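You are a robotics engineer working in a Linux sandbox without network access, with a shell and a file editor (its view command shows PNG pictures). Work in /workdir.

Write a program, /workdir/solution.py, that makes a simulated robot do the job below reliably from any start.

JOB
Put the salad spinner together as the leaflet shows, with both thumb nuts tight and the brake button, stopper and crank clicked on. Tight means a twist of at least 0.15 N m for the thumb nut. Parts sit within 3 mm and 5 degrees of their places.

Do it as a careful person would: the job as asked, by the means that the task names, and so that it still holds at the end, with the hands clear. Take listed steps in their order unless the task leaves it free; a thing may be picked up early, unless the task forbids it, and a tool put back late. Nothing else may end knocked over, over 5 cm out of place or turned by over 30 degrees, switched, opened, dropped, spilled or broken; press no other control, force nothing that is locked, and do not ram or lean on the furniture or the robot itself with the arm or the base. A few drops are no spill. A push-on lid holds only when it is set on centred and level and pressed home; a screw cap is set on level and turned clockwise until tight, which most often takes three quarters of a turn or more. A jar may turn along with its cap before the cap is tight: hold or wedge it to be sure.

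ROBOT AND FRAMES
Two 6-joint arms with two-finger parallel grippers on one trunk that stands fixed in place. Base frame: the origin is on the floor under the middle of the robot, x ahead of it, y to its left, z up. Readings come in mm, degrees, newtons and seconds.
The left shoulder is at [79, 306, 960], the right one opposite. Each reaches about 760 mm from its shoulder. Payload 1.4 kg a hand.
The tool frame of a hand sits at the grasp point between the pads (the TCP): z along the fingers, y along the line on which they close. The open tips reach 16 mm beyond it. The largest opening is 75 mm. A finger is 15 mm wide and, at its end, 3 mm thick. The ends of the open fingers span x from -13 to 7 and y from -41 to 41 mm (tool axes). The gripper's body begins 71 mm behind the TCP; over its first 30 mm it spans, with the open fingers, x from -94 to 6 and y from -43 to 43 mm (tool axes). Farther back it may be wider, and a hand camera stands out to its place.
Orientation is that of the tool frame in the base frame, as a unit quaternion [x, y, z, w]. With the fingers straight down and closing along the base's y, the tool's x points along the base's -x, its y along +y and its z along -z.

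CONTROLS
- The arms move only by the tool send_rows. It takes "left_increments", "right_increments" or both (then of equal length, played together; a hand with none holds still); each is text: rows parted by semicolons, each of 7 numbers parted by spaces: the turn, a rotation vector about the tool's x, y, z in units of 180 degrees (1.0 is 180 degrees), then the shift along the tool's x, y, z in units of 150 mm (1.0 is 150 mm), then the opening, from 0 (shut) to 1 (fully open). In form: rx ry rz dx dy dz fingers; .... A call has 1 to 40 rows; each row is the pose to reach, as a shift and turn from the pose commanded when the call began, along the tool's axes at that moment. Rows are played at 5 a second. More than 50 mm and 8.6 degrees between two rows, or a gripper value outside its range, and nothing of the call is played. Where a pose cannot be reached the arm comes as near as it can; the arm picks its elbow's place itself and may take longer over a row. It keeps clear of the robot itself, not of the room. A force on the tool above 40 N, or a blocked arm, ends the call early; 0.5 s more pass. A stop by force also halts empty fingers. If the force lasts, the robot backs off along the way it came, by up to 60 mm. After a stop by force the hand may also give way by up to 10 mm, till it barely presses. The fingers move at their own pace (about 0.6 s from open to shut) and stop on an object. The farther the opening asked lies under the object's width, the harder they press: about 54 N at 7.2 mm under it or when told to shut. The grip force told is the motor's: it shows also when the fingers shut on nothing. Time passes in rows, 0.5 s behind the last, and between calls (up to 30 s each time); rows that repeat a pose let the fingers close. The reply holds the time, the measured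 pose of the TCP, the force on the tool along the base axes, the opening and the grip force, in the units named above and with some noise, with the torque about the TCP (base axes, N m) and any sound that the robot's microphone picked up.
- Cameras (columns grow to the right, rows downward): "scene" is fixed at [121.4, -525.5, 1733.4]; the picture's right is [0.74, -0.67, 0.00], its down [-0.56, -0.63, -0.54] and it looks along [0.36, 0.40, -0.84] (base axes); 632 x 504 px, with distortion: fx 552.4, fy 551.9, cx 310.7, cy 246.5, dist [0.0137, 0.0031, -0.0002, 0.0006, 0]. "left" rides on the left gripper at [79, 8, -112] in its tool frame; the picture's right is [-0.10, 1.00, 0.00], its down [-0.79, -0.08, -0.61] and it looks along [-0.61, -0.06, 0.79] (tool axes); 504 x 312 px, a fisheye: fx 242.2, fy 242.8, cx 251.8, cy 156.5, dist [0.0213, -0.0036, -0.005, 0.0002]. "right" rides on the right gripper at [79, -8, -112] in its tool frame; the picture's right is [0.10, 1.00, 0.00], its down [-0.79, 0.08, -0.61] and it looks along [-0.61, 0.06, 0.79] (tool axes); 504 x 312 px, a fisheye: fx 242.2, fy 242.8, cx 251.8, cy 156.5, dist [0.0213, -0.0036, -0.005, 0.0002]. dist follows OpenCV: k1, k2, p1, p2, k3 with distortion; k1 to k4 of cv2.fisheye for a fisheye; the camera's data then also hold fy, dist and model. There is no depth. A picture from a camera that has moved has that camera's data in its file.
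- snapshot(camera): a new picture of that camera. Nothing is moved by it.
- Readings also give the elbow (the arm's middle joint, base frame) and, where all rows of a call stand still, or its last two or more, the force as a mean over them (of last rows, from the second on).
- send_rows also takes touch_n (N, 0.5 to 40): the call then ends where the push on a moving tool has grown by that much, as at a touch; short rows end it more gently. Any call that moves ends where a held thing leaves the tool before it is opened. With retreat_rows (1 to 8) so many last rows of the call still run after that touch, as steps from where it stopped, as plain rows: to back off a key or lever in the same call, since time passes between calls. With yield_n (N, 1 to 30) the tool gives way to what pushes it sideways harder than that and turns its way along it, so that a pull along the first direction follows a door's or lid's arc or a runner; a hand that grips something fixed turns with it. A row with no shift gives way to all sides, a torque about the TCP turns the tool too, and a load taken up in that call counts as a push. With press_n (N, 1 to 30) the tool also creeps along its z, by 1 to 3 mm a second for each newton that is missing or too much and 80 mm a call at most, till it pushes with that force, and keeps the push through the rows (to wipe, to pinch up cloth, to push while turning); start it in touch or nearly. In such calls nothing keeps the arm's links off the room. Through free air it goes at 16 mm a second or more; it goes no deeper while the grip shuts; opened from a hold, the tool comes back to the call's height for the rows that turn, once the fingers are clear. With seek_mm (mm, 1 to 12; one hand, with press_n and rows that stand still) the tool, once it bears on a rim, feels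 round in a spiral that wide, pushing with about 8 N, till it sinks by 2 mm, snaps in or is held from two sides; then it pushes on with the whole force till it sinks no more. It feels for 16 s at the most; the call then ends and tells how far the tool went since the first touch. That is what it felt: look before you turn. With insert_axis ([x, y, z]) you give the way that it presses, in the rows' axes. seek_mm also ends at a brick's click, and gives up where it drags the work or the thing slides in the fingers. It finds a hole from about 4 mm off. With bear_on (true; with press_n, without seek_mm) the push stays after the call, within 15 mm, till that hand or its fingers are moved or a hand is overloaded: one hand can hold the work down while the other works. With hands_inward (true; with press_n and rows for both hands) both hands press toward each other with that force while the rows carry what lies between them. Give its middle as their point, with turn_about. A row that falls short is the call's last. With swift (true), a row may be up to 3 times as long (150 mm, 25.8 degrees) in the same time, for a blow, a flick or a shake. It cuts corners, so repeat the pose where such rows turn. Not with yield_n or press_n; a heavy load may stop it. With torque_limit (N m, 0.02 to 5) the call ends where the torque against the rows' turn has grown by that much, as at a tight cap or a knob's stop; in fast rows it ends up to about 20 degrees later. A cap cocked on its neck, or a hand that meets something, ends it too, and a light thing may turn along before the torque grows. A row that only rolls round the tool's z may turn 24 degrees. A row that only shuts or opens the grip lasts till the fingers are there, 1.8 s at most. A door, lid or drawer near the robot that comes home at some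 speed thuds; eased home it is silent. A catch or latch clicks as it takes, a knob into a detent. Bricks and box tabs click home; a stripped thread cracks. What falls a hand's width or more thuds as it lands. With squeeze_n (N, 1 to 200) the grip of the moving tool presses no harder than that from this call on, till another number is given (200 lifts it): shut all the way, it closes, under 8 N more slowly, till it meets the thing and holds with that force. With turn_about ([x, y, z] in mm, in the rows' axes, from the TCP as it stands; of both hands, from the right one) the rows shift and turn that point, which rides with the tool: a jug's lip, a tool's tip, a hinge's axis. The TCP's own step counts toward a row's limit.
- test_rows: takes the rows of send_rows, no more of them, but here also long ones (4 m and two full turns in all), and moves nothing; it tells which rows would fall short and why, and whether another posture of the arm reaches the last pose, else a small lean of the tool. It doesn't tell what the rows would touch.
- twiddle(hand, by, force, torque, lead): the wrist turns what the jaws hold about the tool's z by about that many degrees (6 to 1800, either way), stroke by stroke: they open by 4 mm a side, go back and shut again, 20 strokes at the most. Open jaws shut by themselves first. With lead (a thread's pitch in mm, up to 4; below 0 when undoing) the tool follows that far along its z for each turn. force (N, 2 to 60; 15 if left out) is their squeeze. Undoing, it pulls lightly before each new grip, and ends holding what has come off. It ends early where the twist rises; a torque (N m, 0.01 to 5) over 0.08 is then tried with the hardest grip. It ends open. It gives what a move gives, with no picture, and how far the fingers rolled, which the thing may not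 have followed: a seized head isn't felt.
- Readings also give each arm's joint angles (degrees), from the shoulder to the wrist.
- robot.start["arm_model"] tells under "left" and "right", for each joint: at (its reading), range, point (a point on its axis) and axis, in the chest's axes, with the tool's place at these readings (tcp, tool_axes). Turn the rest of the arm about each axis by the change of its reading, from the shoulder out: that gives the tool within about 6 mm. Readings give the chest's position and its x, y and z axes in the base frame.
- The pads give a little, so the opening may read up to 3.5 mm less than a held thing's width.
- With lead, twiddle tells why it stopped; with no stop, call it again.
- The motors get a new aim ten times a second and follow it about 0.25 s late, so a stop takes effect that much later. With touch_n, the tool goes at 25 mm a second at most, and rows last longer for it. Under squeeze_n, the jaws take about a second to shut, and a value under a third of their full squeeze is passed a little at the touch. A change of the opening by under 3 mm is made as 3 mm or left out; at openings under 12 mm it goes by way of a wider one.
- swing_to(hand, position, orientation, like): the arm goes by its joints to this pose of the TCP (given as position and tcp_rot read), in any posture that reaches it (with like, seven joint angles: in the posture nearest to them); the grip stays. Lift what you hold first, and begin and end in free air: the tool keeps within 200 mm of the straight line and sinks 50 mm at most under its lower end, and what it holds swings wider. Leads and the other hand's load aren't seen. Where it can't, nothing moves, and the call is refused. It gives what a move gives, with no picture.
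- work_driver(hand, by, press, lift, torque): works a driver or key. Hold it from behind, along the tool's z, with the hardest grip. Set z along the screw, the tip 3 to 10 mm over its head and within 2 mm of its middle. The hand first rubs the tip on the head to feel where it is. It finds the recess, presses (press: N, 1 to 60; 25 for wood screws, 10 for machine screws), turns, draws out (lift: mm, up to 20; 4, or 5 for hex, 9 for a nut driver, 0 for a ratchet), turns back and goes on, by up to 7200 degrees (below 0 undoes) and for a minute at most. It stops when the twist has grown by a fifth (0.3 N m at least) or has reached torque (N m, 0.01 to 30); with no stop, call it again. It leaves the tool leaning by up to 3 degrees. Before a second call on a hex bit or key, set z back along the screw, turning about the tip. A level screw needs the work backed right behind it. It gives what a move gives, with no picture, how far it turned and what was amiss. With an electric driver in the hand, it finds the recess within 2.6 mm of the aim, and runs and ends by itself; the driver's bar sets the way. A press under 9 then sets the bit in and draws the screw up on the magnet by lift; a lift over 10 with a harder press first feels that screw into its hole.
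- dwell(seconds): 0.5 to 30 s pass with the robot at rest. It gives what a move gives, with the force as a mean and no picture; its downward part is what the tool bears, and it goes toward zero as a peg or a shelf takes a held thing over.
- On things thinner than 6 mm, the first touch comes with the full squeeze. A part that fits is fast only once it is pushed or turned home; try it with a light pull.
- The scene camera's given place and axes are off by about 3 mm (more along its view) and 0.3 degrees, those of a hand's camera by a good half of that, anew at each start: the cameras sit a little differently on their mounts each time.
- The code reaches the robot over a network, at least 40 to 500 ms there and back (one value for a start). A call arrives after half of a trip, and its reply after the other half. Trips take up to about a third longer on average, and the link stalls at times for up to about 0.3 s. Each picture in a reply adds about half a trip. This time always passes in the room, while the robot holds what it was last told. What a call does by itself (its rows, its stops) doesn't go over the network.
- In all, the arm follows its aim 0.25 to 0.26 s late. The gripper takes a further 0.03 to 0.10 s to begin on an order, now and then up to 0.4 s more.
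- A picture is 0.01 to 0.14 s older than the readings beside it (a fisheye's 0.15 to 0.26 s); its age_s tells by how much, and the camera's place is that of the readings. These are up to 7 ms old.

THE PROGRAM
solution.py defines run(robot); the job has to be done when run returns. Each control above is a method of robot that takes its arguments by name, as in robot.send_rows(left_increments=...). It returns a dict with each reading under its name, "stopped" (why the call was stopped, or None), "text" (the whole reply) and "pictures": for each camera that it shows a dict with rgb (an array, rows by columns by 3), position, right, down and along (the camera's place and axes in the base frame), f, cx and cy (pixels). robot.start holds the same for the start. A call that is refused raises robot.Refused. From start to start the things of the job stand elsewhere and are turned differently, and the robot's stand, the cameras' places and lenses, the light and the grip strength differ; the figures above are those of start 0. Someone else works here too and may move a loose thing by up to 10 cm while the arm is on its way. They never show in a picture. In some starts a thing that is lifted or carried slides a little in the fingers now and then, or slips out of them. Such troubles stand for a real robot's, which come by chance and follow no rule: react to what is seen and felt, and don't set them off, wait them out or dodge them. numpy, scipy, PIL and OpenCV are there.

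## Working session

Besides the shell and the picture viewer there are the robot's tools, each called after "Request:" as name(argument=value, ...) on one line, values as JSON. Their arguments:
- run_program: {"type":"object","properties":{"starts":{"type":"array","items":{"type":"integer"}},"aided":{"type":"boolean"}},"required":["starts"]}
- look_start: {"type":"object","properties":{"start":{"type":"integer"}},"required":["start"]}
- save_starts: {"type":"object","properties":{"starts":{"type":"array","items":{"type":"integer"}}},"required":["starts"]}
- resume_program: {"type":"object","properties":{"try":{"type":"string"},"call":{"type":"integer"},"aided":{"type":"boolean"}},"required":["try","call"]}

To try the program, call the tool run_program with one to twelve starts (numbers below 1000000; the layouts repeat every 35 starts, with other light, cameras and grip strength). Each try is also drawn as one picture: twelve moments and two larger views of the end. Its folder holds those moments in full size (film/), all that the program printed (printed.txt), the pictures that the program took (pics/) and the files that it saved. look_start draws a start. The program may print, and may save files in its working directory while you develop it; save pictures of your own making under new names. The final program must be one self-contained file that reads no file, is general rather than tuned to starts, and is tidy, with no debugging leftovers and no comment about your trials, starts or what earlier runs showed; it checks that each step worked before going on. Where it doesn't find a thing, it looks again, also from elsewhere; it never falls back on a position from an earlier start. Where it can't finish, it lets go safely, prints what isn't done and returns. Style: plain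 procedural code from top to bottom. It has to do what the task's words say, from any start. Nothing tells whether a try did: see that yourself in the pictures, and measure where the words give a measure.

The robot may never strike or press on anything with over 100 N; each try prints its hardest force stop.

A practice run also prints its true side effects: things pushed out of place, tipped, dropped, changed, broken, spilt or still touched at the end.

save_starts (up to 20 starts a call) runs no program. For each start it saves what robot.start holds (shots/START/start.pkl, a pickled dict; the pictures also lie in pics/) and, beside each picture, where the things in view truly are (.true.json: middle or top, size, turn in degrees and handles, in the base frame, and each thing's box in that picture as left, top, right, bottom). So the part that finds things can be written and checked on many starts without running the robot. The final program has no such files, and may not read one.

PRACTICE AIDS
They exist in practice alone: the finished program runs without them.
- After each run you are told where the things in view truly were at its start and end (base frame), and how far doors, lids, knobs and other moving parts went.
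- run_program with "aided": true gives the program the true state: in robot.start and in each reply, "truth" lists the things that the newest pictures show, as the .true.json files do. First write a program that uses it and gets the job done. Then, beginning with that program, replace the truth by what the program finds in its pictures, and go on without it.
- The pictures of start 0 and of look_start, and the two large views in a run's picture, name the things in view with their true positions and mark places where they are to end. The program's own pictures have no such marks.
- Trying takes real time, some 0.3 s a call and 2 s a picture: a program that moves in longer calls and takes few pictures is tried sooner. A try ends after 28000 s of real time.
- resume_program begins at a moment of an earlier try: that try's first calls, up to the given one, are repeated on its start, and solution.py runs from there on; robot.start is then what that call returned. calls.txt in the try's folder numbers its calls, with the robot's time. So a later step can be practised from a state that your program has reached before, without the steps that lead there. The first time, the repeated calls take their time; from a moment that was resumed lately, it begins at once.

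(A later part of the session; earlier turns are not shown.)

Request:
run_program(starts=[220,221,222,223,224,225,226,227,228,229,230,231], aided=true)

```text
start 220: the program ran to its end; ended at 1876 s after 830 calls; force stops 0; side effects: spinner spring on the floor; spinner bung on the floor; picture: runs/044_start220/film.png
truly, at the start (base frame, mm): spinner bowl middle [524.0, 35.0, 790.0], turned 115.0 degrees; spinner basket middle [576.0, 403.0, 792.0], turned -90.0 degrees; spinner lid middle [598.0, -206.0, 758.0], turned -85.0 degrees; yellow pinion middle [451.0, 439.0, 755.0], turned -90.0 degrees; blue idler gear middle [450.0, 369.0, 755.0], turned -90.0 degrees; white drive gear middle [450.0, 284.0, 766.0], turned -90.0 degrees; gear cover middle [576.0, 261.0, 753.0], turned -90.0 degrees; brake spring middle [400.0, -109.0, 753.0], turned -32.0 degrees; thumb nut middle [595.0, -353.0, 758.0], turned -85.0 degrees; thumb nut middle [537.0, -357.0, 758.0], turned -85.0 degrees; crank wheel middle [667.0, -347.0, 761.0], turned -85.0 degrees; brake button middle [475.0, -267.0, 754.0], turned -85.0 degrees; rinse stopper middle [480.0, -324.0, 754.0], turned -85.0 degrees; first spinner tray middle [530.0, 343.0, 748.0], turned -90.0 degrees; second spinner tray middle [574.0, -254.0, 747.0], turned -85.0 degrees
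truly, at the end (base frame, mm): spinner bowl middle [477.0, 65.0, 790.0], turned 47.0 degrees; spinner basket middle [473.0, 69.0, 798.0], turned -135.0 degrees; spinner lid middle [477.0, 65.0, 838.0], turned 47.0 degrees; yellow pinion middle [473.0, 69.0, 839.0], turned -134.0 degrees; blue idler gear middle [488.0, 86.0, 839.0], turned -42.0 degrees; white drive gear middle [510.0, 109.0, 850.0], turned -135.0 degrees; gear cover middle [531.0, 404.0, 753.0], turned 123.0 degrees; brake spring middle [334.0, 57.0, 7.0], turned -39.0 degrees; thumb nut middle [595.0, -353.0, 758.0], turned -85.0 degrees; thumb nut middle [537.0, -357.0, 758.0], turned -85.0 degrees; crank wheel middle [647.0, -316.0, 761.0], turned -84.0 degrees; brake button middle [475.0, -286.0, 758.0], turned -81.0 degrees; rinse stopper middle [490.0, -595.0, 11.0], turned -19.0 degrees; second spinner tray middle [574.0, -254.0, 747.0], turned -85.0 degrees; first spinner tray middle [530.0, 344.0, 748.0], turned -90.0 degrees
 830 end [cover 174>0 ok t0, button 90>90 NO t8, stopper 90>90 NO t8, spring 90>90 ok t0]

start 221: the program ran to its end; ended at 1291 s after 542 calls; force stops 0; side effects: none; picture: runs/044_start221/film.png
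truly, at the start (base frame, mm): spinner bowl middle [476.0, -17.0, 790.0], turned -88.0 degrees; spinner basket middle [491.0, 320.0, 792.0], turned -93.0 degrees; spinner lid middle [500.0, -237.0, 758.0], turned -94.0 degrees; yellow pinion middle [367.0, 361.0, 755.0], turned -93.0 degrees; blue idler gear middle [364.0, 291.0, 755.0], turned -93.0 degrees; white drive gear middle [360.0, 206.0, 766.0], turned -93.0 degrees; gear cover middle [485.0, 178.0, 753.0], turned -93.0 degrees; brake spring middle [329.0, -84.0, 753.0], turned 144.0 degrees; thumb nut middle [474.0, -381.0, 758.0], turned -94.0 degrees; thumb nut middle [416.0, -377.0, 758.0], turned -94.0 degrees; crank wheel middle [547.0, -386.0, 761.0], turned -94.0 degrees; brake button middle [369.0, -278.0, 754.0], turned -94.0 degrees; rinse stopper middle [365.0, -335.0, 754.0], turned -94.0 degrees; first spinner tray middle [443.0, 262.0, 748.0], turned -93.0 degrees; second spinner tray middle [469.0, -280.0, 747.0], turned -94.0 degrees
truly, at the end (base frame, mm): spinner bowl middle [420.0, 33.0, 790.0], turned 51.0 degrees; spinner basket middle [415.0, 37.0, 798.0], turned -130.0 degrees; spinner lid middle [419.0, 33.0, 838.0], turned 52.0 degrees; yellow pinion middle [414.0, 37.0, 839.0], turned -129.0 degrees; blue idler gear middle [427.0, 54.0, 839.0], turned -36.0 degrees; white drive gear middle [447.0, 79.0, 850.0], turned -128.0 degrees; gear cover middle [452.0, 321.0, 753.0], turned 180.0 degrees; brake spring middle [329.0, -84.0, 753.0], turned 144.0 degrees; thumb nut middle [412.0, -209.0, 758.0], turned -7.0 degrees; thumb nut middle [406.0, -376.0, 758.0], turned -83.0 degrees; crank wheel middle [549.0, -402.0, 761.0], turned -124.0 degrees; rinse stopper middle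 [471.0, -308.0, 754.0], turned 180.0 degrees; second spinner tray middle [461.0, -280.0, 747.0], turned -95.0 degrees; first spinner tray middle [442.0, 263.0, 748.0], turned -93.0 degrees; salad spinner leaflet middle [819.0, -102.0, 873.0], turned -73.0 degrees
 542 end [cover 173>0 ok t0, first nut 180>0 ok t0, button 0>0 ok t0, stopper 90>0 ok t0]

start 222: the program ran to its end; ended at 2741 s after 1111 calls; force stops 0; side effects: spinner bung on the floor; picture: runs/044_start222/film.png
truly, at the start (base frame, mm): spinner bowl middle [517.0, 16.0, 790.0], turned -153.0 degrees; spinner basket middle [520.0, 383.0, 792.0], turned -88.0 degrees; spinner lid middle [539.0, -249.0, 758.0], turned -87.0 degrees; yellow pinion middle [393.0, 414.0, 755.0], turned -88.0 degrees; blue idler gear middle [395.0, 344.0, 755.0], turned -88.0 degrees; white drive gear middle [397.0, 259.0, 766.0], turned -88.0 degrees; gear cover middle [524.0, 241.0, 753.0], turned -88.0 degrees; brake spring middle [355.0, -98.0, 753.0], turned -105.0 degrees; thumb nut middle [532.0, -396.0, 758.0], turned -87.0 degrees; thumb nut middle [474.0, -400.0, 758.0], turned -87.0 degrees; crank wheel middle [605.0, -392.0, 761.0], turned -87.0 degrees; brake button middle [415.0, -308.0, 754.0], turned -87.0 degrees; rinse stopper middle [418.0, -365.0, 754.0], turned -87.0 degrees; first spinner tray middle [476.0, 322.0, 748.0], turned -88.0 degrees; second spinner tray middle [514.0, -297.0, 747.0], turned -87.0 degrees
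truly, at the end (base frame, mm): spinner bowl middle [403.0, 33.0, 790.0], turned -48.0 degrees; spinner basket middle [407.0, 37.0, 798.0], turned -168.0 degrees; spinner lid middle [403.0, 34.0, 838.0], turned -48.0 degrees; yellow pinion middle [408.0, 38.0, 839.0], turned -108.0 degrees; blue idler gear middle [423.0, 22.0, 839.0], turned -150.0 degrees; white drive gear middle [444.0, -2.0, 850.0], turned -106.0 degrees; gear cover middle [473.0, 322.0, 753.0], turned 180.0 degrees; brake spring middle [325.0, -13.0, 747.0], turned -166.0 degrees; thumb nut middle [523.0, -414.0, 758.0], turned -91.0 degrees; thumb nut middle [466.0, -413.0, 758.0], turned -90.0 degrees; crank wheel middle [604.0, -423.0, 761.0], turned -87.0 degrees; brake button middle [436.0, -256.0, 754.0], turned -35.0 degrees; second spinner tray middle [512.0, -313.0, 747.0], turned -90.0 degrees; first spinner tray middle [475.0, 322.0, 748.0], turned -88.0 degrees
1111 end [cover 172>0 ok t0, spring 90>90 NO t8, crank 11>11 ok t0, stopper 90>None NO t8, button 90>0 ok t1]

start 223: the program ran to its end; ended at 5330 s after 2592 calls; force stops 0; side effects: none; picture: runs/044_start223/film.png
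truly, at the start (base frame, mm): spinner bowl middle [439.0, -28.0, 790.0], turned 17.0 degrees; spinner basket middle [432.0, 330.0, 792.0], turned -88.0 degrees; spinner lid middle [449.0, -287.0, 758.0], turned -93.0 degrees; yellow pinion middle [305.0, 361.0, 755.0], turned -88.0 degrees; blue idler gear middle [307.0, 291.0, 755.0], turned -88.0 degrees; white drive gear middle [309.0, 206.0, 766.0], turned -88.0 degrees; gear cover middle [436.0, 188.0, 753.0], turned -88.0 degrees; brake spring middle [306.0, -211.0, 757.0], turned -120.0 degrees; thumb nut middle [426.0, -432.0, 758.0], turned -93.0 degrees; thumb nut middle [368.0, -429.0, 758.0], turned -93.0 degrees; crank wheel middle [499.0, -436.0, 761.0], turned -93.0 degrees; brake button middle [319.0, -332.0, 754.0], turned -93.0 degrees; rinse stopper middle [316.0, -388.0, 754.0], turned -93.0 degrees; second spinner tray middle [419.0, -332.0, 747.0], turned -93.0 degrees; first spinner tray middle [387.0, 268.0, 748.0], turned -88.0 degrees
truly, at the end (base frame, mm): spinner bowl middle [314.0, 11.0, 790.0], turned -44.0 degrees; spinner basket middle [319.0, 16.0, 798.0], turned -164.0 degrees; spinner lid middle [314.0, 12.0, 838.0], turned -43.0 degrees; yellow pinion middle [319.0, 16.0, 839.0], turned -164.0 degrees; blue idler gear middle [335.0, 2.0, 839.0], turned -130.0 degrees; white drive gear middle [358.0, -20.0, 850.0], turned -106.0 degrees; gear cover middle [457.0, 260.0, 753.0], turned -87.0 degrees; brake spring middle [581.0, -312.0, 753.0], turned -179.0 degrees; thumb nut middle [356.0, -439.0, 755.0], turned 135.0 degrees; thumb nut middle [347.0, -415.0, 758.0], turned -94.0 degrees; crank wheel middle [460.0, -432.0, 761.0], turned -102.0 degrees; brake button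 middle [336.0, -319.0, 758.0], turned 90.0 degrees; rinse stopper middle [302.0, -521.0, 751.0], turned 90.0 degrees; second spinner tray middle [405.0, -322.0, 747.0], turned -98.0 degrees; first spinner tray middle [387.0, 269.0, 748.0], turned -89.0 degrees; green napkin middle [571.0, 557.0, 757.0], its own corners [[652.0, 619.0, 741.0], [596.0, 518.0, 741.0], [578.0, 411.0, 741.0], [460.0, 639.0, 741.0]], 40% lying open
2592 end [first nut 73>73 NO t8, spring 90>0 ok t0, button 90>90 NO t8, stopper 90>90 NO t8]

start 224: the program ran to its end; ended at 1357 s after 589 calls; force stops 0; side effects: none; picture: runs/044_start224/film.png
truly, at the start (base frame, mm): spinner bowl middle [555.0, -72.0, 790.0], turned -78.0 degrees; spinner basket middle [565.0, 260.0, 792.0], turned -88.0 degrees; spinner lid middle [608.0, -370.0, 758.0], turned -101.0 degrees; yellow pinion middle [438.0, 290.0, 755.0], turned -88.0 degrees; blue idler gear middle [441.0, 220.0, 755.0], turned -88.0 degrees; white drive gear middle [443.0, 135.0, 766.0], turned -88.0 degrees; gear cover middle [570.0, 118.0, 753.0], turned -88.0 degrees; brake spring middle [447.0, -207.0, 753.0], turned -85.0 degrees; thumb nut middle [566.0, -510.0, 758.0], turned -101.0 degrees; thumb nut middle [509.0, -499.0, 758.0], turned -101.0 degrees; crank wheel middle [637.0, -524.0, 761.0], turned -101.0 degrees; brake button middle [473.0, -396.0, 754.0], turned -101.0 degrees; rinse stopper middle [463.0, -452.0, 754.0], turned -101.0 degrees; first spinner tray middle [521.0, 198.0, 748.0], turned -88.0 degrees; second spinner tray middle [572.0, -410.0, 747.0], turned -101.0 degrees
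truly, at the end (base frame, mm): spinner bowl middle [444.0, -24.0, 790.0], turned -135.0 degrees; spinner basket middle [448.0, -27.0, 798.0], turned -134.0 degrees; spinner lid middle [443.0, -22.0, 838.0], turned -135.0 degrees; yellow pinion middle [448.0, -27.0, 839.0], turned -135.0 degrees; blue idler gear middle [433.0, -42.0, 839.0], turned 136.0 degrees; white drive gear middle [410.0, -65.0, 850.0], turned -131.0 degrees; gear cover middle [534.0, 260.0, 753.0], turned 178.0 degrees; thumb nut middle [552.0, -413.0, 758.0], turned -52.0 degrees; thumb nut middle [507.0, -497.0, 758.0], turned -101.0 degrees; crank wheel middle [624.0, -536.0, 761.0], turned -92.0 degrees; brake button middle [513.0, -340.0, 754.0], turned -66.0 degrees; rinse stopper middle [444.0, -574.0, 750.0], turned -106.0 degrees; second spinner tray middle [571.0, -409.0, 747.0], turned -101.0 degrees; first spinner tray middle [521.0, 198.0, 748.0], turned -88.0 degrees
 589 end [cover 172>0 ok t0, stopper 90>0 ok t0, first nut 90>0 ok t0, button 90>0 ok t0]

start 225: the program ran to its end; ended at 1251 s after 584 calls; force stops 0; side effects: none; picture: runs/044_start225/film.png
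truly, at the start (base frame, mm): spinner bowl middle [471.0, -9.0, 790.0], turned 90.0 degrees; spinner basket middle [516.0, 327.0, 792.0], turned -89.0 degrees; spinner lid middle [518.0, -276.0, 758.0], turned -91.0 degrees; yellow pinion middle [390.0, 359.0, 755.0], turned -89.0 degrees; blue idler gear middle [391.0, 289.0, 755.0], turned -89.0 degrees; white drive gear middle [393.0, 204.0, 766.0], turned -89.0 degrees; gear cover middle [520.0, 185.0, 753.0], turned -89.0 degrees; brake spring middle [471.0, -146.0, 753.0], turned 140.0 degrees; thumb nut middle [500.0, -422.0, 758.0], turned -91.0 degrees; thumb nut middle [442.0, -421.0, 758.0], turned -91.0 degrees; crank wheel middle [573.0, -423.0, 761.0], turned -91.0 degrees; brake button middle [390.0, -325.0, 754.0], turned -91.0 degrees; rinse stopper middle [389.0, -382.0, 754.0], turned -91.0 degrees; second spinner tray middle [490.0, -322.0, 747.0], turned -91.0 degrees; first spinner tray middle [472.0, 266.0, 748.0], turned -89.0 degrees
truly, at the end (base frame, mm): spinner bowl middle [393.0, 3.0, 790.0], turned 45.0 degrees; spinner basket middle [388.0, 7.0, 798.0], turned -135.0 degrees; spinner lid middle [392.0, 4.0, 838.0], turned 46.0 degrees; white drive gear middle [425.0, 46.0, 850.0], turned -134.0 degrees; gear cover middle [518.0, 162.0, 758.0], turned -85.0 degrees; thumb nut middle [496.0, -413.0, 758.0], turned -92.0 degrees; thumb nut middle [438.0, -411.0, 758.0], turned -92.0 degrees; crank wheel middle [564.0, -392.0, 761.0], turned -80.0 degrees; rinse stopper middle [389.0, -521.0, 750.0], turned -25.0 degrees; second spinner tray middle [488.0, -313.0, 747.0], turned -92.0 degrees; first spinner tray middle [472.0, 266.0, 748.0], turned -89.0 degrees; salad spinner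 leaflet middle [794.0, -24.0, 873.0], turned -102.0 degrees
 584 end [stopper 90>0 ok t0, button 90>0 ok t0, spring 90>90 NO t8]

start 226: the program ran to its end; ended at 2006 s after 769 calls; force stops 0; side effects: none; picture: runs/044_start226/film.png
truly, at the start (base frame, mm): spinner bowl middle [411.0, -64.0, 790.0], turned -87.0 degrees; spinner basket middle [538.0, 282.0, 792.0], turned -93.0 degrees; spinner lid middle [525.0, -320.0, 758.0], turned -90.0 degrees; yellow pinion middle [414.0, 324.0, 755.0], turned -93.0 degrees; blue idler gear middle [410.0, 254.0, 755.0], turned -93.0 degrees; white drive gear middle [406.0, 169.0, 766.0], turned -93.0 degrees; gear cover middle [530.0, 140.0, 753.0], turned -93.0 degrees; brake spring middle [586.0, -153.0, 753.0], turned 161.0 degrees; thumb nut middle [510.0, -466.0, 758.0], turned -90.0 degrees; thumb nut middle [452.0, -467.0, 758.0], turned -90.0 degrees; crank wheel middle [583.0, -466.0, 761.0], turned -90.0 degrees; brake button middle [398.0, -372.0, 754.0], turned -90.0 degrees; rinse stopper middle [398.0, -429.0, 754.0], turned -90.0 degrees; second spinner tray middle [498.0, -366.0, 747.0], turned -90.0 degrees; first spinner tray middle [489.0, 225.0, 748.0], turned -93.0 degrees
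truly, at the end (base frame, mm): spinner bowl middle [401.0, -32.0, 790.0], turned 45.0 degrees; spinner basket middle [397.0, -27.0, 798.0], turned -135.0 degrees; spinner lid middle [401.0, -31.0, 838.0], turned 45.0 degrees; yellow pinion middle [397.0, -27.0, 839.0], turned -135.0 degrees; blue idler gear middle [413.0, -10.0, 839.0], turned -32.0 degrees; white drive gear middle [434.0, 12.0, 850.0], turned -135.0 degrees; gear cover middle [485.0, 278.0, 753.0], turned 180.0 degrees; brake spring middle [508.0, -264.0, 757.0], turned 45.0 degrees; thumb nut middle [510.0, -466.0, 758.0], turned -90.0 degrees; thumb nut middle [414.0, -382.0, 755.0], turned 121.0 degrees; crank wheel middle [583.0, -466.0, 761.0], turned -90.0 degrees; brake button middle [383.0, -392.0, 759.0], turned 75.0 degrees; rinse stopper middle [404.0, -557.0, 750.0], turned 72.0 degrees; second spinner tray middle [498.0, -366.0, 747.0], turned -90.0 degrees; salad spinner leaflet middle [817.0, -144.0, 873.0], turned -78.0 degrees; first spinner tray middle [489.0, 224.0, 748.0], turned -93.0 degrees
 769 end [cover 173>0 ok t0, stopper 90>0 ok t0, button 155>155 NO t8, first nut 71>71 NO t8, spring 90>180 ok t0]

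start 227: the program ran to its end; ended at 2655 s after 1152 calls; force stops 0; side effects: none; picture: runs/044_start227/film.png
truly, at the start (base frame, mm): spinner bowl middle [371.0, -36.0, 790.0], turned -17.0 degrees; spinner basket middle [446.0, 345.0, 792.0], turned -90.0 degrees; spinner lid middle [464.0, -277.0, 758.0], turned -88.0 degrees; yellow pinion middle [320.0, 380.0, 755.0], turned -90.0 degrees; blue idler gear middle [320.0, 310.0, 755.0], turned -90.0 degrees; white drive gear middle [320.0, 225.0, 766.0], turned -90.0 degrees; gear cover middle [446.0, 203.0, 753.0], turned -90.0 degrees; brake spring middle [278.0, -183.0, 753.0], turned -123.0 degrees; thumb nut middle [453.0, -423.0, 758.0], turned -88.0 degrees; thumb nut middle [395.0, -425.0, 758.0], turned -88.0 degrees; crank wheel middle [525.0, -421.0, 761.0], turned -88.0 degrees; brake button middle [338.0, -332.0, 754.0], turned -88.0 degrees; rinse stopper middle [339.0, -389.0, 754.0], turned -88.0 degrees; second spinner tray middle [437.0, -324.0, 747.0], turned -88.0 degrees; first spinner tray middle [400.0, 285.0, 748.0], turned -90.0 degrees; salad spinner leaflet middle [716.0, -18.0, 873.0], turned -99.0 degrees
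truly, at the end (base frame, mm): spinner bowl middle [372.0, -37.0, 790.0], turned -16.0 degrees; spinner basket middle [374.0, -31.0, 798.0], turned -136.0 degrees; spinner lid middle [371.0, -37.0, 838.0], turned -16.0 degrees; yellow pinion middle [373.0, -30.0, 839.0], turned -136.0 degrees; blue idler gear middle [394.0, -36.0, 839.0], turned -105.0 degrees; white drive gear middle [425.0, -45.0, 850.0], turned -136.0 degrees; gear cover middle [408.0, 322.0, 753.0], turned -92.0 degrees; brake spring middle [295.0, -19.0, 746.0], turned 9.0 degrees; thumb nut middle [440.0, -425.0, 758.0], turned -87.0 degrees; thumb nut middle [383.0, -428.0, 758.0], turned -87.0 degrees; crank wheel middle [515.0, -414.0, 761.0], turned -83.0 degrees; brake button middle [371.0, -316.0, 754.0], turned -173.0 degrees; rinse stopper middle [400.0, -247.0, 754.0], turned 84.0 degrees; second spinner tray middle [422.0, -326.0, 747.0], turned -87.0 degrees; first spinner tray middle [400.0, 286.0, 748.0], turned -90.0 degrees; salad spinner leaflet middle [716.0, -18.0, 873.0], turned -99.0 degrees
1152 end [cover 175>0 ok t0, spring 90>90 NO t8, button 180>0 ok t0, stopper 90>0 ok t0]

start 228: the program ran to its end; ended at 2632 s after 1056 calls; force stops 0; side effects: none; picture: runs/044_start228/film.png
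truly, at the start (base frame, mm): spinner bowl middle [427.0, -169.0, 790.0], turned 172.0 degrees; spinner basket middle [417.0, 204.0, 792.0], turned -91.0 degrees; spinner lid middle [472.0, -394.0, 758.0], turned -92.0 degrees; yellow pinion middle [291.0, 241.0, 755.0], turned -91.0 degrees; blue idler gear middle [290.0, 171.0, 755.0], turned -91.0 degrees; white drive gear middle [289.0, 86.0, 766.0], turned -91.0 degrees; gear cover middle [415.0, 62.0, 753.0], turned -91.0 degrees; brake spring middle [288.0, -267.0, 753.0], turned 84.0 degrees; thumb nut middle [452.0, -539.0, 758.0], turned -92.0 degrees; thumb nut middle [394.0, -538.0, 758.0], turned -92.0 degrees; crank wheel middle [525.0, -542.0, 761.0], turned -92.0 degrees; brake button middle [343.0, -441.0, 754.0], turned -92.0 degrees; rinse stopper middle [342.0, -498.0, 754.0], turned -92.0 degrees; second spinner tray middle [443.0, -439.0, 747.0], turned -92.0 degrees; first spinner tray middle [370.0, 145.0, 748.0], turned -91.0 degrees; salad spinner leaflet middle [694.0, -50.0, 873.0], turned -88.0 degrees
truly, at the end (base frame, mm): spinner bowl middle [326.0, -73.0, 790.0], turned -175.0 degrees; spinner basket middle [327.0, -79.0, 798.0], turned -115.0 degrees; spinner lid middle [326.0, -73.0, 838.0], turned -175.0 degrees; yellow pinion middle [327.0, -79.0, 839.0], turned -115.0 degrees; blue idler gear middle [305.0, -81.0, 839.0], turned -42.0 degrees; white drive gear middle [273.0, -84.0, 850.0], turned 2.0 degrees; gear cover middle [364.0, 157.0, 753.0], turned -179.0 degrees; thumb nut middle [450.0, -537.0, 758.0], turned -92.0 degrees; thumb nut middle [392.0, -535.0, 758.0], turned -92.0 degrees; crank wheel middle [534.0, -544.0, 761.0], turned -80.0 degrees; brake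 button middle [345.0, -448.0, 754.0], turned -113.0 degrees; rinse stopper middle [370.0, -364.0, 754.0], turned 140.0 degrees; second spinner tray middle [441.0, -437.0, 747.0], turned -92.0 degrees; first spinner tray middle [370.0, 145.0, 748.0], turned -91.0 degrees; green napkin middle [571.0, 408.0, 756.0], its own corners [[652.0, 469.0, 741.0], [593.0, 371.0, 741.0], [578.0, 261.0, 741.0], [459.0, 489.0, 741.0]], 40% lying open; salad spinner leaflet middle [694.0, -50.0, 873.0], turned -88.0 degrees
1056 end [crank 0>0 ok t0, spring 90>None NO t8, button 0>0 ok t0, stopper 90>0 ok t0]

start 229: the program ran to its end; ended at 1838 s after 809 calls; force stops 0; side effects: spinner spring on the floor; picture: runs/044_start229/film.png
truly, at the start (base frame, mm): spinner bowl middle [478.0, -144.0, 790.0], turned -90.0 degrees; spinner basket middle [514.0, 174.0, 792.0], turned -86.0 degrees; spinner lid middle [523.0, -454.0, 758.0], turned -88.0 degrees; yellow pinion middle [386.0, 201.0, 755.0], turned -86.0 degrees; blue idler gear middle [391.0, 131.0, 755.0], turned -86.0 degrees; white drive gear middle [396.0, 46.0, 766.0], turned -86.0 degrees; gear cover middle [523.0, 33.0, 753.0], turned -86.0 degrees; brake spring middle [377.0, -276.0, 753.0], turned -158.0 degrees; thumb nut middle [512.0, -600.0, 758.0], turned -88.0 degrees; thumb nut middle [454.0, -602.0, 758.0], turned -88.0 degrees; crank wheel middle [585.0, -598.0, 761.0], turned -88.0 degrees; brake button middle [397.0, -509.0, 754.0], turned -88.0 degrees; rinse stopper middle [399.0, -566.0, 754.0], turned -88.0 degrees; first spinner tray middle [472.0, 111.0, 748.0], turned -86.0 degrees; second spinner tray middle [497.0, -501.0, 747.0], turned -88.0 degrees
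truly, at the end (base frame, mm): spinner bowl middle [478.0, -144.0, 790.0], turned -90.0 degrees; spinner basket middle [484.0, -144.0, 798.0], turned -88.0 degrees; spinner lid middle [477.0, -145.0, 838.0], turned -90.0 degrees; yellow pinion middle [484.0, -144.0, 839.0], turned -150.0 degrees; blue idler gear middle [483.0, -167.0, 839.0], turned -57.0 degrees; white drive gear middle [483.0, -198.0, 850.0], turned -88.0 degrees; gear cover middle [491.0, 95.0, 753.0], turned -89.0 degrees; thumb nut middle [510.0, -600.0, 758.0], turned -88.0 degrees; thumb nut middle [435.0, -436.0, 758.0], turned -153.0 degrees; crank wheel middle [597.0, -593.0, 761.0], turned -70.0 degrees; brake button middle [490.0, -496.0, 754.0], turned 144.0 degrees; rinse stopper middle [397.0, -566.0, 754.0], turned -88.0 degrees; second spinner tray middle [495.0, -501.0, 747.0], turned -88.0 degrees; salad spinner leaflet middle [804.0, -233.0, 873.0], turned -107.0 degrees; first spinner tray middle [472.0, 110.0, 748.0], turned -86.0 degrees; green napkin middle [614.0, 410.0, 755.0], its own corners [[703.0, 468.0, 741.0], [647.0, 367.0, 741.0], [611.0, 256.0, 741.0], [469.0, 494.0, 741.0]], 47% lying open
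 809 end [first nut 180>0 ok t0, spring 90>None NO t8, button 90>0 ok t0, crank 0>0 ok t0]

start 230: the program ran to its end; ended at 2559 s after 1107 calls; force stops 0; side effects: spinner spring on the floor; picture: runs/044_start230/film.png
truly, at the start (base frame, mm): spinner bowl middle [447.0, -109.0, 790.0], turned 18.0 degrees; spinner basket middle [463.0, 256.0, 792.0], turned -90.0 degrees; spinner lid middle [498.0, -388.0, 758.0], turned -95.0 degrees; yellow pinion middle [337.0, 290.0, 755.0], turned -90.0 degrees; blue idler gear middle [338.0, 220.0, 755.0], turned -90.0 degrees; white drive gear middle [338.0, 135.0, 766.0], turned -90.0 degrees; gear cover middle [464.0, 114.0, 753.0], turned -90.0 degrees; brake spring middle [299.0, -326.0, 753.0], turned 24.0 degrees; thumb nut middle [470.0, -532.0, 758.0], turned -95.0 degrees; thumb nut middle [412.0, -527.0, 758.0], turned -95.0 degrees; crank wheel middle [542.0, -538.0, 761.0], turned -95.0 degrees; brake button middle [366.0, -428.0, 754.0], turned -95.0 degrees; rinse stopper middle [361.0, -484.0, 754.0], turned -95.0 degrees; first spinner tray middle [418.0, 196.0, 748.0], turned -90.0 degrees; second spinner tray middle [466.0, -431.0, 747.0], turned -95.0 degrees; green napkin middle [621.0, 457.0, 757.0], its own corners [[702.0, 519.0, 741.0], [646.0, 418.0, 741.0], [628.0, 311.0, 741.0], [510.0, 539.0, 741.0]], 40% lying open
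truly, at the end (base frame, mm): spinner bowl middle [355.0, -51.0, 790.0], turned 43.0 degrees; spinner basket middle [351.0, -47.0, 798.0], turned -137.0 degrees; spinner lid middle [356.0, -51.0, 838.0], turned 43.0 degrees; yellow pinion middle [352.0, -47.0, 839.0], turned -137.0 degrees; blue idler gear middle [369.0, -32.0, 839.0], turned -33.0 degrees; white drive gear middle [392.0, -10.0, 850.0], turned -75.0 degrees; gear cover middle [488.0, 214.0, 753.0], turned 180.0 degrees; thumb nut middle [470.0, -531.0, 758.0], turned -95.0 degrees; thumb nut middle [386.0, -498.0, 758.0], turned -14.0 degrees; crank wheel middle [542.0, -538.0, 761.0], turned -95.0 degrees; brake button middle [393.0, -418.0, 754.0], turned -154.0 degrees; rinse stopper middle [396.0, -333.0, 754.0], turned 122.0 degrees; second spinner tray middle [466.0, -431.0, 747.0], turned -95.0 degrees; first spinner tray middle [418.0, 197.0, 748.0], turned -90.0 degrees; green napkin middle [621.0, 457.0, 757.0], its own corners [[702.0, 519.0, 741.0], [646.0, 418.0, 741.0], [628.0, 311.0, 741.0], [510.0, 539.0, 741.0]], 40% lying open
1107 end [cover 167>0 ok t1, stopper 127>0 ok t2, spring 90>None NO t8, button 90>0 ok t0, first nut 180>0 ok t0]

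start 231: the program ran to its end; ended at 1566 s after 683 calls; force stops 0; side effects: none; picture: runs/044_start231/film.png
truly, at the start (base frame, mm): spinner bowl middle [456.0, -85.0, 790.0], turned 165.0 degrees; spinner basket middle [496.0, 245.0, 792.0], turned -90.0 degrees; spinner lid middle [494.0, -366.0, 758.0], turned -88.0 degrees; yellow pinion middle [370.0, 280.0, 755.0], turned -90.0 degrees; blue idler gear middle [370.0, 210.0, 755.0], turned -90.0 degrees; white drive gear middle [370.0, 125.0, 766.0], turned -90.0 degrees; gear cover middle [496.0, 103.0, 753.0], turned -90.0 degrees; brake spring middle [461.0, -223.0, 753.0], turned -150.0 degrees; thumb nut middle [483.0, -512.0, 758.0], turned -88.0 degrees; thumb nut middle [425.0, -514.0, 758.0], turned -88.0 degrees; crank wheel middle [556.0, -510.0, 761.0], turned -88.0 degrees; brake button middle [368.0, -421.0, 754.0], turned -88.0 degrees; rinse stopper middle [370.0, -478.0, 754.0], turned -88.0 degrees; first spinner tray middle [450.0, 185.0, 748.0], turned -90.0 degrees; second spinner tray middle [467.0, -413.0, 747.0], turned -88.0 degrees
truly, at the end (base frame, mm): spinner bowl middle [370.0, -51.0, 790.0], turned 168.0 degrees; spinner basket middle [368.0, -56.0, 798.0], turned -132.0 degrees; spinner lid middle [370.0, -49.0, 838.0], turned 168.0 degrees; yellow pinion middle [368.0, -56.0, 839.0], turned -132.0 degrees; blue idler gear middle [347.0, -51.0, 839.0], turned -88.0 degrees; white drive gear middle [315.0, -44.0, 850.0], turned -129.0 degrees; gear cover middle [546.0, -140.0, 749.0], turned -148.0 degrees; brake spring middle [371.0, -334.0, 757.0], turned -110.0 degrees; thumb nut middle [479.0, -510.0, 758.0], turned -87.0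 degrees; thumb nut middle [473.0, -341.0, 758.0], turned 34.0 degrees; crank wheel middle [542.0, -528.0, 766.0], turned -98.0 degrees; brake button middle [414.0, -397.0, 754.0], turned -174.0 degrees; rinse stopper middle [366.0, -477.0, 754.0], turned -87.0 degrees; second spinner tray middle [462.0, -410.0, 747.0], turned -87.0 degrees; first spinner tray middle [450.0, 186.0, 748.0], turned -90.0 degrees; salad spinner leaflet middle [793.0, -101.0, 873.0], turned -100.0 degrees
 683 end [cover 180>0 ok t0, spring 90>180 ok t0, button 180>0 ok t0, crank 12>12 ok t0, first nut 73>0 ok t0]
```

```bash
cd /workdir/dev; cat h.py
```

```text
# ---------------------------------------------------------------- handling

def grip(point, width, turns=None, slack=22.0, lean=0.0, cost=0.0):
    """The fingertips go down to point, either side of a part so wide; turns lists the headings that suit it."""
    return {"point": np.array(point, float), "width": width, "turns": turns, "slack": slack, "lean": lean, "cost": cost}


FINGERTIPS = np.array([[7.0, 0.0, 16.0], [-4.0, 0.0, 16.0]])
GRIPS = {
    "bowl": [grip(rot("z", way) @ (83.5, 0, 74), 3, [way + 90 * side], 26, 10 * side) for way in range(-60, 241, 20) for side in (-1, 1)],
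    "basket": [grip((0, 0, 55), 21)],
    "lid": [grip(WELL + (3,), 21.6)],
    "pinion": [grip((0, 0, 3), 21, range(30, 360, 60))],
    "idler gear": [grip((0, 0, 3), 19)],
    "drive gear": [grip((0, 0, 16), 8.4)],
    "cover": [grip((x, 0, 5), 55.6, (0, 180), cost=(x - 20) / 10) for x in (20, 35, 50)]
    + [grip((-12, 44 * side, -1), 19.8, [-90 * side], cost=14.0) for side in (-1, 1)],
    "first nut": [grip((0, 0, 18), 24.3)],
    "second nut": [grip((0, 0, 18), 24.3)],
    "spring": [grip((0, 0, 15), 12)],
    "button": [grip((0, 0, 9), 28, slack=16)],
    "stopper": [grip((0, 0, 10), 21.4, slack=18)],
    "crank": [grip((0, 0, 3), 52.4, slack=13)],
}
# Where on its axis a fallen part is taken, and how wide it is there.
SIDE_GRIPS = {"pinion": ((0, 0, 5), 22), "idler gear": ((0, 0, 5), 19), "drive gear": ((0, 0, 5), 44), "cover": ((55, 0, 9), 55.6),
              "first nut": ((0, 0, 22.7), 24.3), "second nut": ((0, 0, 22.7), 24.3), "spring": ((0, 0, 15), 12),
              "button": ((0, 0, 12), 28), "stopper": ((0, 0, 14), 21.4), "crank": ((0, 0, 6), 52.4)}


def side_grip(name):
    """The grip on a fallen part: across the axis that it has tipped about."""
    T, (point, width) = THINGS[name], SIDE_GRIPS[name]
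    depth = min(5.0, apply(T, point)[2] - foot_of(name, T) - 2.5)
    return grip(point - depth * T[2, :3], width, (0, 180), min(22.0, 74 - width))


def headroom(name):
    """How far a part is taken straight up or down."""
    return 90.0 if name == "basket" else 50.0


def grip_pose(point, axes):
    return pose(point - np.r_[10 * axes[:2, 2], (FINGERTIPS @ axes[2]).min()], axes)


def reach_cost(hand, name, T):
    return strain(hand, T) + strain(hand, shifted(T, UP * headroom(name))) / 2


def crowding(hand, T, width, ignored):
    return math.inf if joints_for(hand, T) is None else max(0.0, 7 - clearance(T, width, ignored)) ** 2 / 2


def grip_options(hand, name):
    """The ways for a hand to take a part where it stands: their costs, their grips and the TCP's poses on the part."""
    T, options = THINGS[name], []
    for choice in [side_grip(name)] if fallen(T) else GRIPS[name]:
        point = apply(T, choice["point"])
        free = bearing(point - ARM_BASE[hand]) + np.arange(-90, 91, 15)
        for heading in free if choice["turns"] is None else bearing(T[:3, 1]) - 90 + np.array(choice["turns"]):
            for tilt in range(-40, 45, 4) if fallen(T) else range(-8, 41, 8):
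                tool = grip_pose(point, hand_axes(heading, tilt, choice["lean"]))
                cost = choice["cost"] + (tilt / 16) ** 2 + reach_cost(hand, name, tool) + 3 * (name in SIDE[other_hand(hand)])
                if cost < 40:
                    options.append((cost + crowding(hand, tool, choice["width"] + choice["slack"] - 6, [name]), choice, inverse(T) @ tool))
    return [option for option in options if option[0] < 60]


def carry_costs(hand, name, options, goals):
    """The cost of each of an array of goals with each way to grip."""
    holds = np.array([option[2] for option in options]).reshape(-1, 4, 4)
    return [option[0] for option in options] + reach_cost(hand, name, goals[..., None, :, :] @ holds)


def plan_carry(name, goals, extra=0.0):
    """The best hand, grip and goal for a part; extra is a further cost of each goal."""
    best = {"cost": math.inf}
    for hand in ARMS:
        options = grip_options(hand, name)
        bounds = carry_costs(hand, name, options, goals) + np.reshape(extra, (-1, 1))
        for k, option in zip(*np.unravel_index(np.argsort(bounds, None)[:300], bounds.shape)):
            if bounds[k, option] >= best["cost"]:
                break
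            _, choice, hold = options[option]
            bases = ["bowl", "lid"] if apart(goals[k], THINGS["bowl"]) < 80 else []
            cost = bounds[k, option] + crowding(hand, goals[k] @ hold, choice["width"] + 8, [name] + bases)
            if cost < best["cost"] and (name != "bowl" or bowl_way(hand, THINGS[name], goals[k], hold)):
                best = {"cost": cost, "hand": hand, "grip": choice, "hold": hold, "goal": goals[k]}
    if best["cost"] == math.inf:
        raise Trouble("neither hand can take the %s to its place" % name)
    print('plan',name,best['hand'],'cost %.1f'%best['cost'],'grip',best['grip']['point'],'q',joints_for(best['hand'],THINGS[name]@best['hold']).round(),joints_for(best['hand'],best['goal']@best['hold']).round(),'tilt %.0f'%np.degrees(np.arccos(-best['hold'][2,2])))  #D
    return best


def bowl_way(hand, start, goal, hold):
    """Joint angles that take the lifted bowl straight to goal, turning it about its middle; None if there are none."""
    step = difference(goal, start)
    for turn in (step[5], step[5] - math.copysign(360, step[5])):
        way = [joints_for(hand, shifted(nudged(start, share * np.r_[step[:5], turn]), UP * headroom("bowl")) @ hold)
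               for share in np.linspace(0, 1, 16)]
        if all(q is not None for q in way) and np.abs(np.diff(way, axis=0)).max() < 40:
            return way
    return None


def in_hand(hand):
    """The pose of the held part in the tool's axes; for an empty hand, that of the TCP."""
    return ARMS[hand]["held"]["place"] if ARMS[hand]["held"] else np.eye(4)


def held_pose(hand):
    return true_tool(hand, read_joints(hand)) @ in_hand(hand)


def in_grip(hand):
    return abs(finger_gap(hand) - ARMS[hand]["held"]["width"]) < 5


def see_held(view):
    """Measures how the part sits in the hand."""
    held = ARMS[view["side"]]["held"]
    name, guess, eye = held["name"], view["tool"] @ held["place"], view["camera"]
    if not in_grip(view["side"]):
        raise Trouble("the %s isn't in the grip" % name)
    line = guess[:3, 3] - eye[:3, 3]
    across = np.cross(line, UP) / np.linalg.norm(np.cross(line, UP))
    ways = np.column_stack([across, np.cross(across, line) / np.linalg.norm(line), line / np.linalg.norm(line)])
    spread = [2, 2, 2 if PARTS[name]["radius"] > 25 else 0.01, 1.5, 1.5, 4 if PARTS[name]["marker"] else 0.01]
    best = 0.4
    for slide in (0, 6, 12, 18) if name in LARGE else (0,):

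        def placing(x):
            return nudged(guess, np.r_[ways @ x[:3] - UP * slide, x[3:]])

        x, _, quality, _ = fit(view, PARTS[name]["solids"], lambda x: inverse(eye) @ placing(x), spread, (6, 4, 3, 2, 2), [])
        if quality > max(best, 0.6 * (slide > 0)):
            best, held["place"] = quality + 0.1 * (slide == 0), inverse(view["tool"]) @ placing(x)
        if slide==0 or quality>=best: print('  held',name,'q%.2f'%quality,'slide %d'%slide if slide else '',x.round(1),'gap',finger_gap(view['side']),error(name,view['tool']@held['place']))  #D
        if best > 0.85:
            break


def pushing(hand, q, force):
    """The aim that makes the arm, resting at q, push down with that force."""
    return q - np.degrees(jacobian(hand, q)[2]) / 1000 * force / STIFFNESS


def relax(robot, hand):
    play(robot, hand, [read_joints(hand) - ARMS[hand]["sag"]] * 3)


def release(robot, hand):
    arm = ARMS[hand]
    relax(robot, hand)
    name = arm["held"]["name"]
    THINGS[name], arm["held"] = upright(held_pose(hand)), None
    set_fingers(robot, hand, max(finger_gap(hand), 10) + 12)
    lift(robot, hand, 45)


def press(robot, hand, goal, force, sink=0.0, count=6):
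    """Takes the held part so much farther down toward goal and pushes there, shaking off the joints' friction.

    Returns how far above goal the part ends.
    """
    arm = ARMS[hand]
    T = shifted(goal, UP * (held_pose(hand)[2, 3] - goal[2, 3] - sink)) @ inverse(in_hand(hand))
    last = pushing(hand, straight(hand, T, T)[0] - arm["sag"], force)
    shares = np.minimum(1.0, np.arange(1, 2 * count + 1) / count)
    shakes = np.repeat(np.linspace(1.3, 0.9, count) * (-1) ** np.arange(count), 2)
    play(robot, hand, [arm["command"] + share * (last - arm["command"]) + shake * SHAKE
                       for share, shake in zip(shares, shakes)] + [last] * 2)
    print('    press',force,'%.1f'%sink,difference(held_pose(hand),goal).round(1),'F',arm['reply'][hand+'_force'],arm['heard'])  #D
    return held_pose(hand)[2, 3] - goal[2, 3]


def rub(robot, hand, goal, radius, turn):
    """Bears down lightly and takes the held part round over goal, then turns it to and fro, so that it drops in."""
    over = shifted(goal, UP * (held_pose(hand)[2, 3] - goal[2, 3] - 2))
    way = [shifted(over, rot("z", angle)[:, 0] * radius * min(1, angle / 120, (840 - angle) / 120)) for angle in range(30, 841, 30)]
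    way += [over @ pose(axes=rot("z", turn * math.sin(angle))) for angle in np.linspace(0, 2 * math.pi, 25)[1:] if turn]
    way = [T @ inverse(in_hand(hand)) for T in way]
    play(robot, hand, leading(hand, [pushing(hand, straight(hand, T, T)[0] - ARMS[hand]["sag"], 2) for T in way]))
    print('    rub',turn,difference(held_pose(hand),goal).round(1))  #D


def line_up(robot, hand, goal, height=7.0):
    """Brings the held part to where a turn of the shoulder alone lowers it on to goal; returns the rise for one degree."""
    arm, place = ARMS[hand], in_hand(hand)
    T = goal @ inverse(place)
    q = straight(hand, T, T)[0]
    q[1] += height / jacobian(hand, q)[2, 1]
    move(robot, hand, true_tool(hand, q), 12.0)
    if arm["held"] or np.linalg.norm(jacobian(hand, q)[:3] @ (read_joints(hand) - q)) > 4:
        arrive(robot, hand, q, 3.0)
    for attempt in range(4):
        now = read_joints(hand)
        here = true_tool(hand, now) @ place
        levers = np.column_stack([difference(true_tool(hand, now + 0.01 * unit) @ place, here) / 0.01 for unit in np.eye(6)])
        miss = difference(goal, here)
        step = np.linalg.solve(levers[np.ix_([0, 1, 2, 5], [1, 3, 4, 5])], miss[[0, 1, 2, 5]])
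        off = miss[:2] - levers[:2, 1] * miss[2] / levers[2, 1]
        print('    off',off.round(2),miss[2:].round(1))  #D
        if np.linalg.norm(off) < (0.7 if arm["held"] else 1.2) + 0.15 * attempt or attempt == 3:
            return levers[2, 1]
        play(robot, hand, settling(np.r_[arm["command"][:3], now[3:] + step[1:]], WRIST, 1.4, 8))


def lower(robot, hand, goal, beyond=0.0):
    """Lines up over goal and lets the shoulder sink, till the part is at goal or so far beyond it, or bears on something."""
    arm, lever = ARMS[hand], line_up(robot, hand, goal)
    for _ in range(5):
        rest, shoulder = held_pose(hand)[2, 3] - goal[2, 3] + beyond, read_joints(hand)[1]
        lead, q = arm["command"][1] - shoulder, arm["command"].copy()
        if (rest < 1.2 and (beyond or rest > -1.8)) or lead > FRICTION[1] + 0.9:
            break
        q[1] = max(q[1], shoulder + 0.6 * FRICTION[1]) - rest / lever
        start = arm["command"] - np.eye(6)[1] * (2 * lead + 2.2) * (rest < 0)
        play(robot, hand, [start] * 3 * int(rest < 0) + list(np.linspace(start, q, 5)[1:]) + [q])
    print('  lowered',_,difference(held_pose(hand),goal).round(1),ARMS[hand]['reply'][hand+'_force'])  #D


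def push_down(robot, hand, goal, forces):
    """Works the held part down toward goal, with the next of the forces whenever it sticks. Returns its height over goal."""
    height = held_pose(hand)[2, 3] - goal[2, 3]
    for force in forces:
        last = math.inf
        while last - height > 1.5 and height > -6:
            last, height = height, press(robot, hand, goal, force, np.clip(height, 0, 4) if force < 3 else 0.0)
    return height


def pick(robot, name, plan):
    hand, choice, planned = plan["hand"], plan["grip"], THINGS[name]
    arm = ARMS[hand]
    arm["opening"] = min(1.0, (choice["width"] + choice["slack"]) / 75)
    for height in (50, 25):
        go(robot, hand, shifted(THINGS[name] @ plan["hold"], UP * height))
        view = look(robot, hand)
        seen = sight(view, name)
        if seen:
            print('  pick look',name,'q%.2f'%seen['quality'],difference(seen['pose'],THINGS[name]).round(1),error(name,seen['pose']))  #D
            note_place(name, seen["pose"])
        if seen is None or apart(THINGS[name], planned) > 15 or np.linalg.norm(difference(THINGS[name], planned)[3:]) > 20:
            raise Trouble("the %s isn't where it was" % name)
        if name not in LARGE:
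            # A picture tells little of how far off a small part is, so that much is kept from the look before.
            line = (THINGS[name] - view["camera"])[:3, 3]
            THINGS[name] = shifted(THINGS[name], line * (line @ (planned - THINGS[name])[:3, 3]) / (line @ line))
    lower(robot, hand, THINGS[name] @ plan["hold"])
    set_fingers(robot, hand, 0, 6)
    origin = THINGS.pop(name)
    arm["held"] = {"name": name, "place": inverse(held_pose(hand)) @ origin, "width": choice["width"], "origin": origin}
    if not in_grip(hand):
        raise Trouble("the grip on the %s is wrong" % name)
    lift(robot, hand, headroom(name), 8.0)
    see_held(look(robot, hand))


def set_down(robot, hand, goal):
    """Stands the held part on the table or a tray."""
    name, T = ARMS[hand]["held"]["name"], goal @ inverse(in_hand(hand))
    go(robot, hand, shifted(T, UP * headroom(name)))
    move(robot, hand, shifted(T, UP * 8), 8.0)
    push_down(robot, hand, goal, (0, 2))
    release(robot, hand)
    THINGS[name] = upright(THINGS[name], goal[2, 3])


def benches(name, tilt, start):
    """Poses at that tilt for a part to be let go at, on level ground with room round about; and the cost of going there from start."""
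    radius = PARTS[name]["radius"]
    free = (GROUND["level"] > 1.4 * radius + 15) & (GRID[..., 0] > GROUND["front"])
    for other, T in THINGS.items():
        if other != name:
            free &= distance_map(middle_of(other, T)) > PARTS[other]["radius"] + max(60, 1.6 * radius)
    leaning = resting(name, np.array([-radius * (tilt > 30), 0, 0]), tilt, 0)
    goals = np.array([pose(np.r_[point[:2], ground_height(point)], rot("z", turn)) @ leaning
                      for point in GRID[::4, ::4][free[::4, ::4]] for turn in range(0, 360, 30)]).reshape(-1, 4, 4)
    ways = np.linalg.norm(goals[:, None, :2, 3] - [start[:2, 3], ARM_BASE["left"][:2], ARM_BASE["right"][:2]], axis=2)
    return goals, (ways[:, 0] / 120) ** 2 + (ways[:, 1:].min(1) / 200) ** 2


def free_spot(hand):
    """Where to stand the held part for a while: on level ground within easy reach, else where it came from."""
    held = ARMS[hand]["held"]
    if held["name"] in LARGE:
        return held["origin"]
    goals, costs = benches(held["name"], 0, held["origin"])
    tools = goals @ inverse(held["place"])
    costs = costs + reach_cost(hand, held["name"], tools)
    return next((goals[k] for k in np.argsort(costs)[:200]
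                 if costs[k] < 40 and crowding(hand, tools[k], held["width"] + 22, ()) == 0), held["origin"])
```

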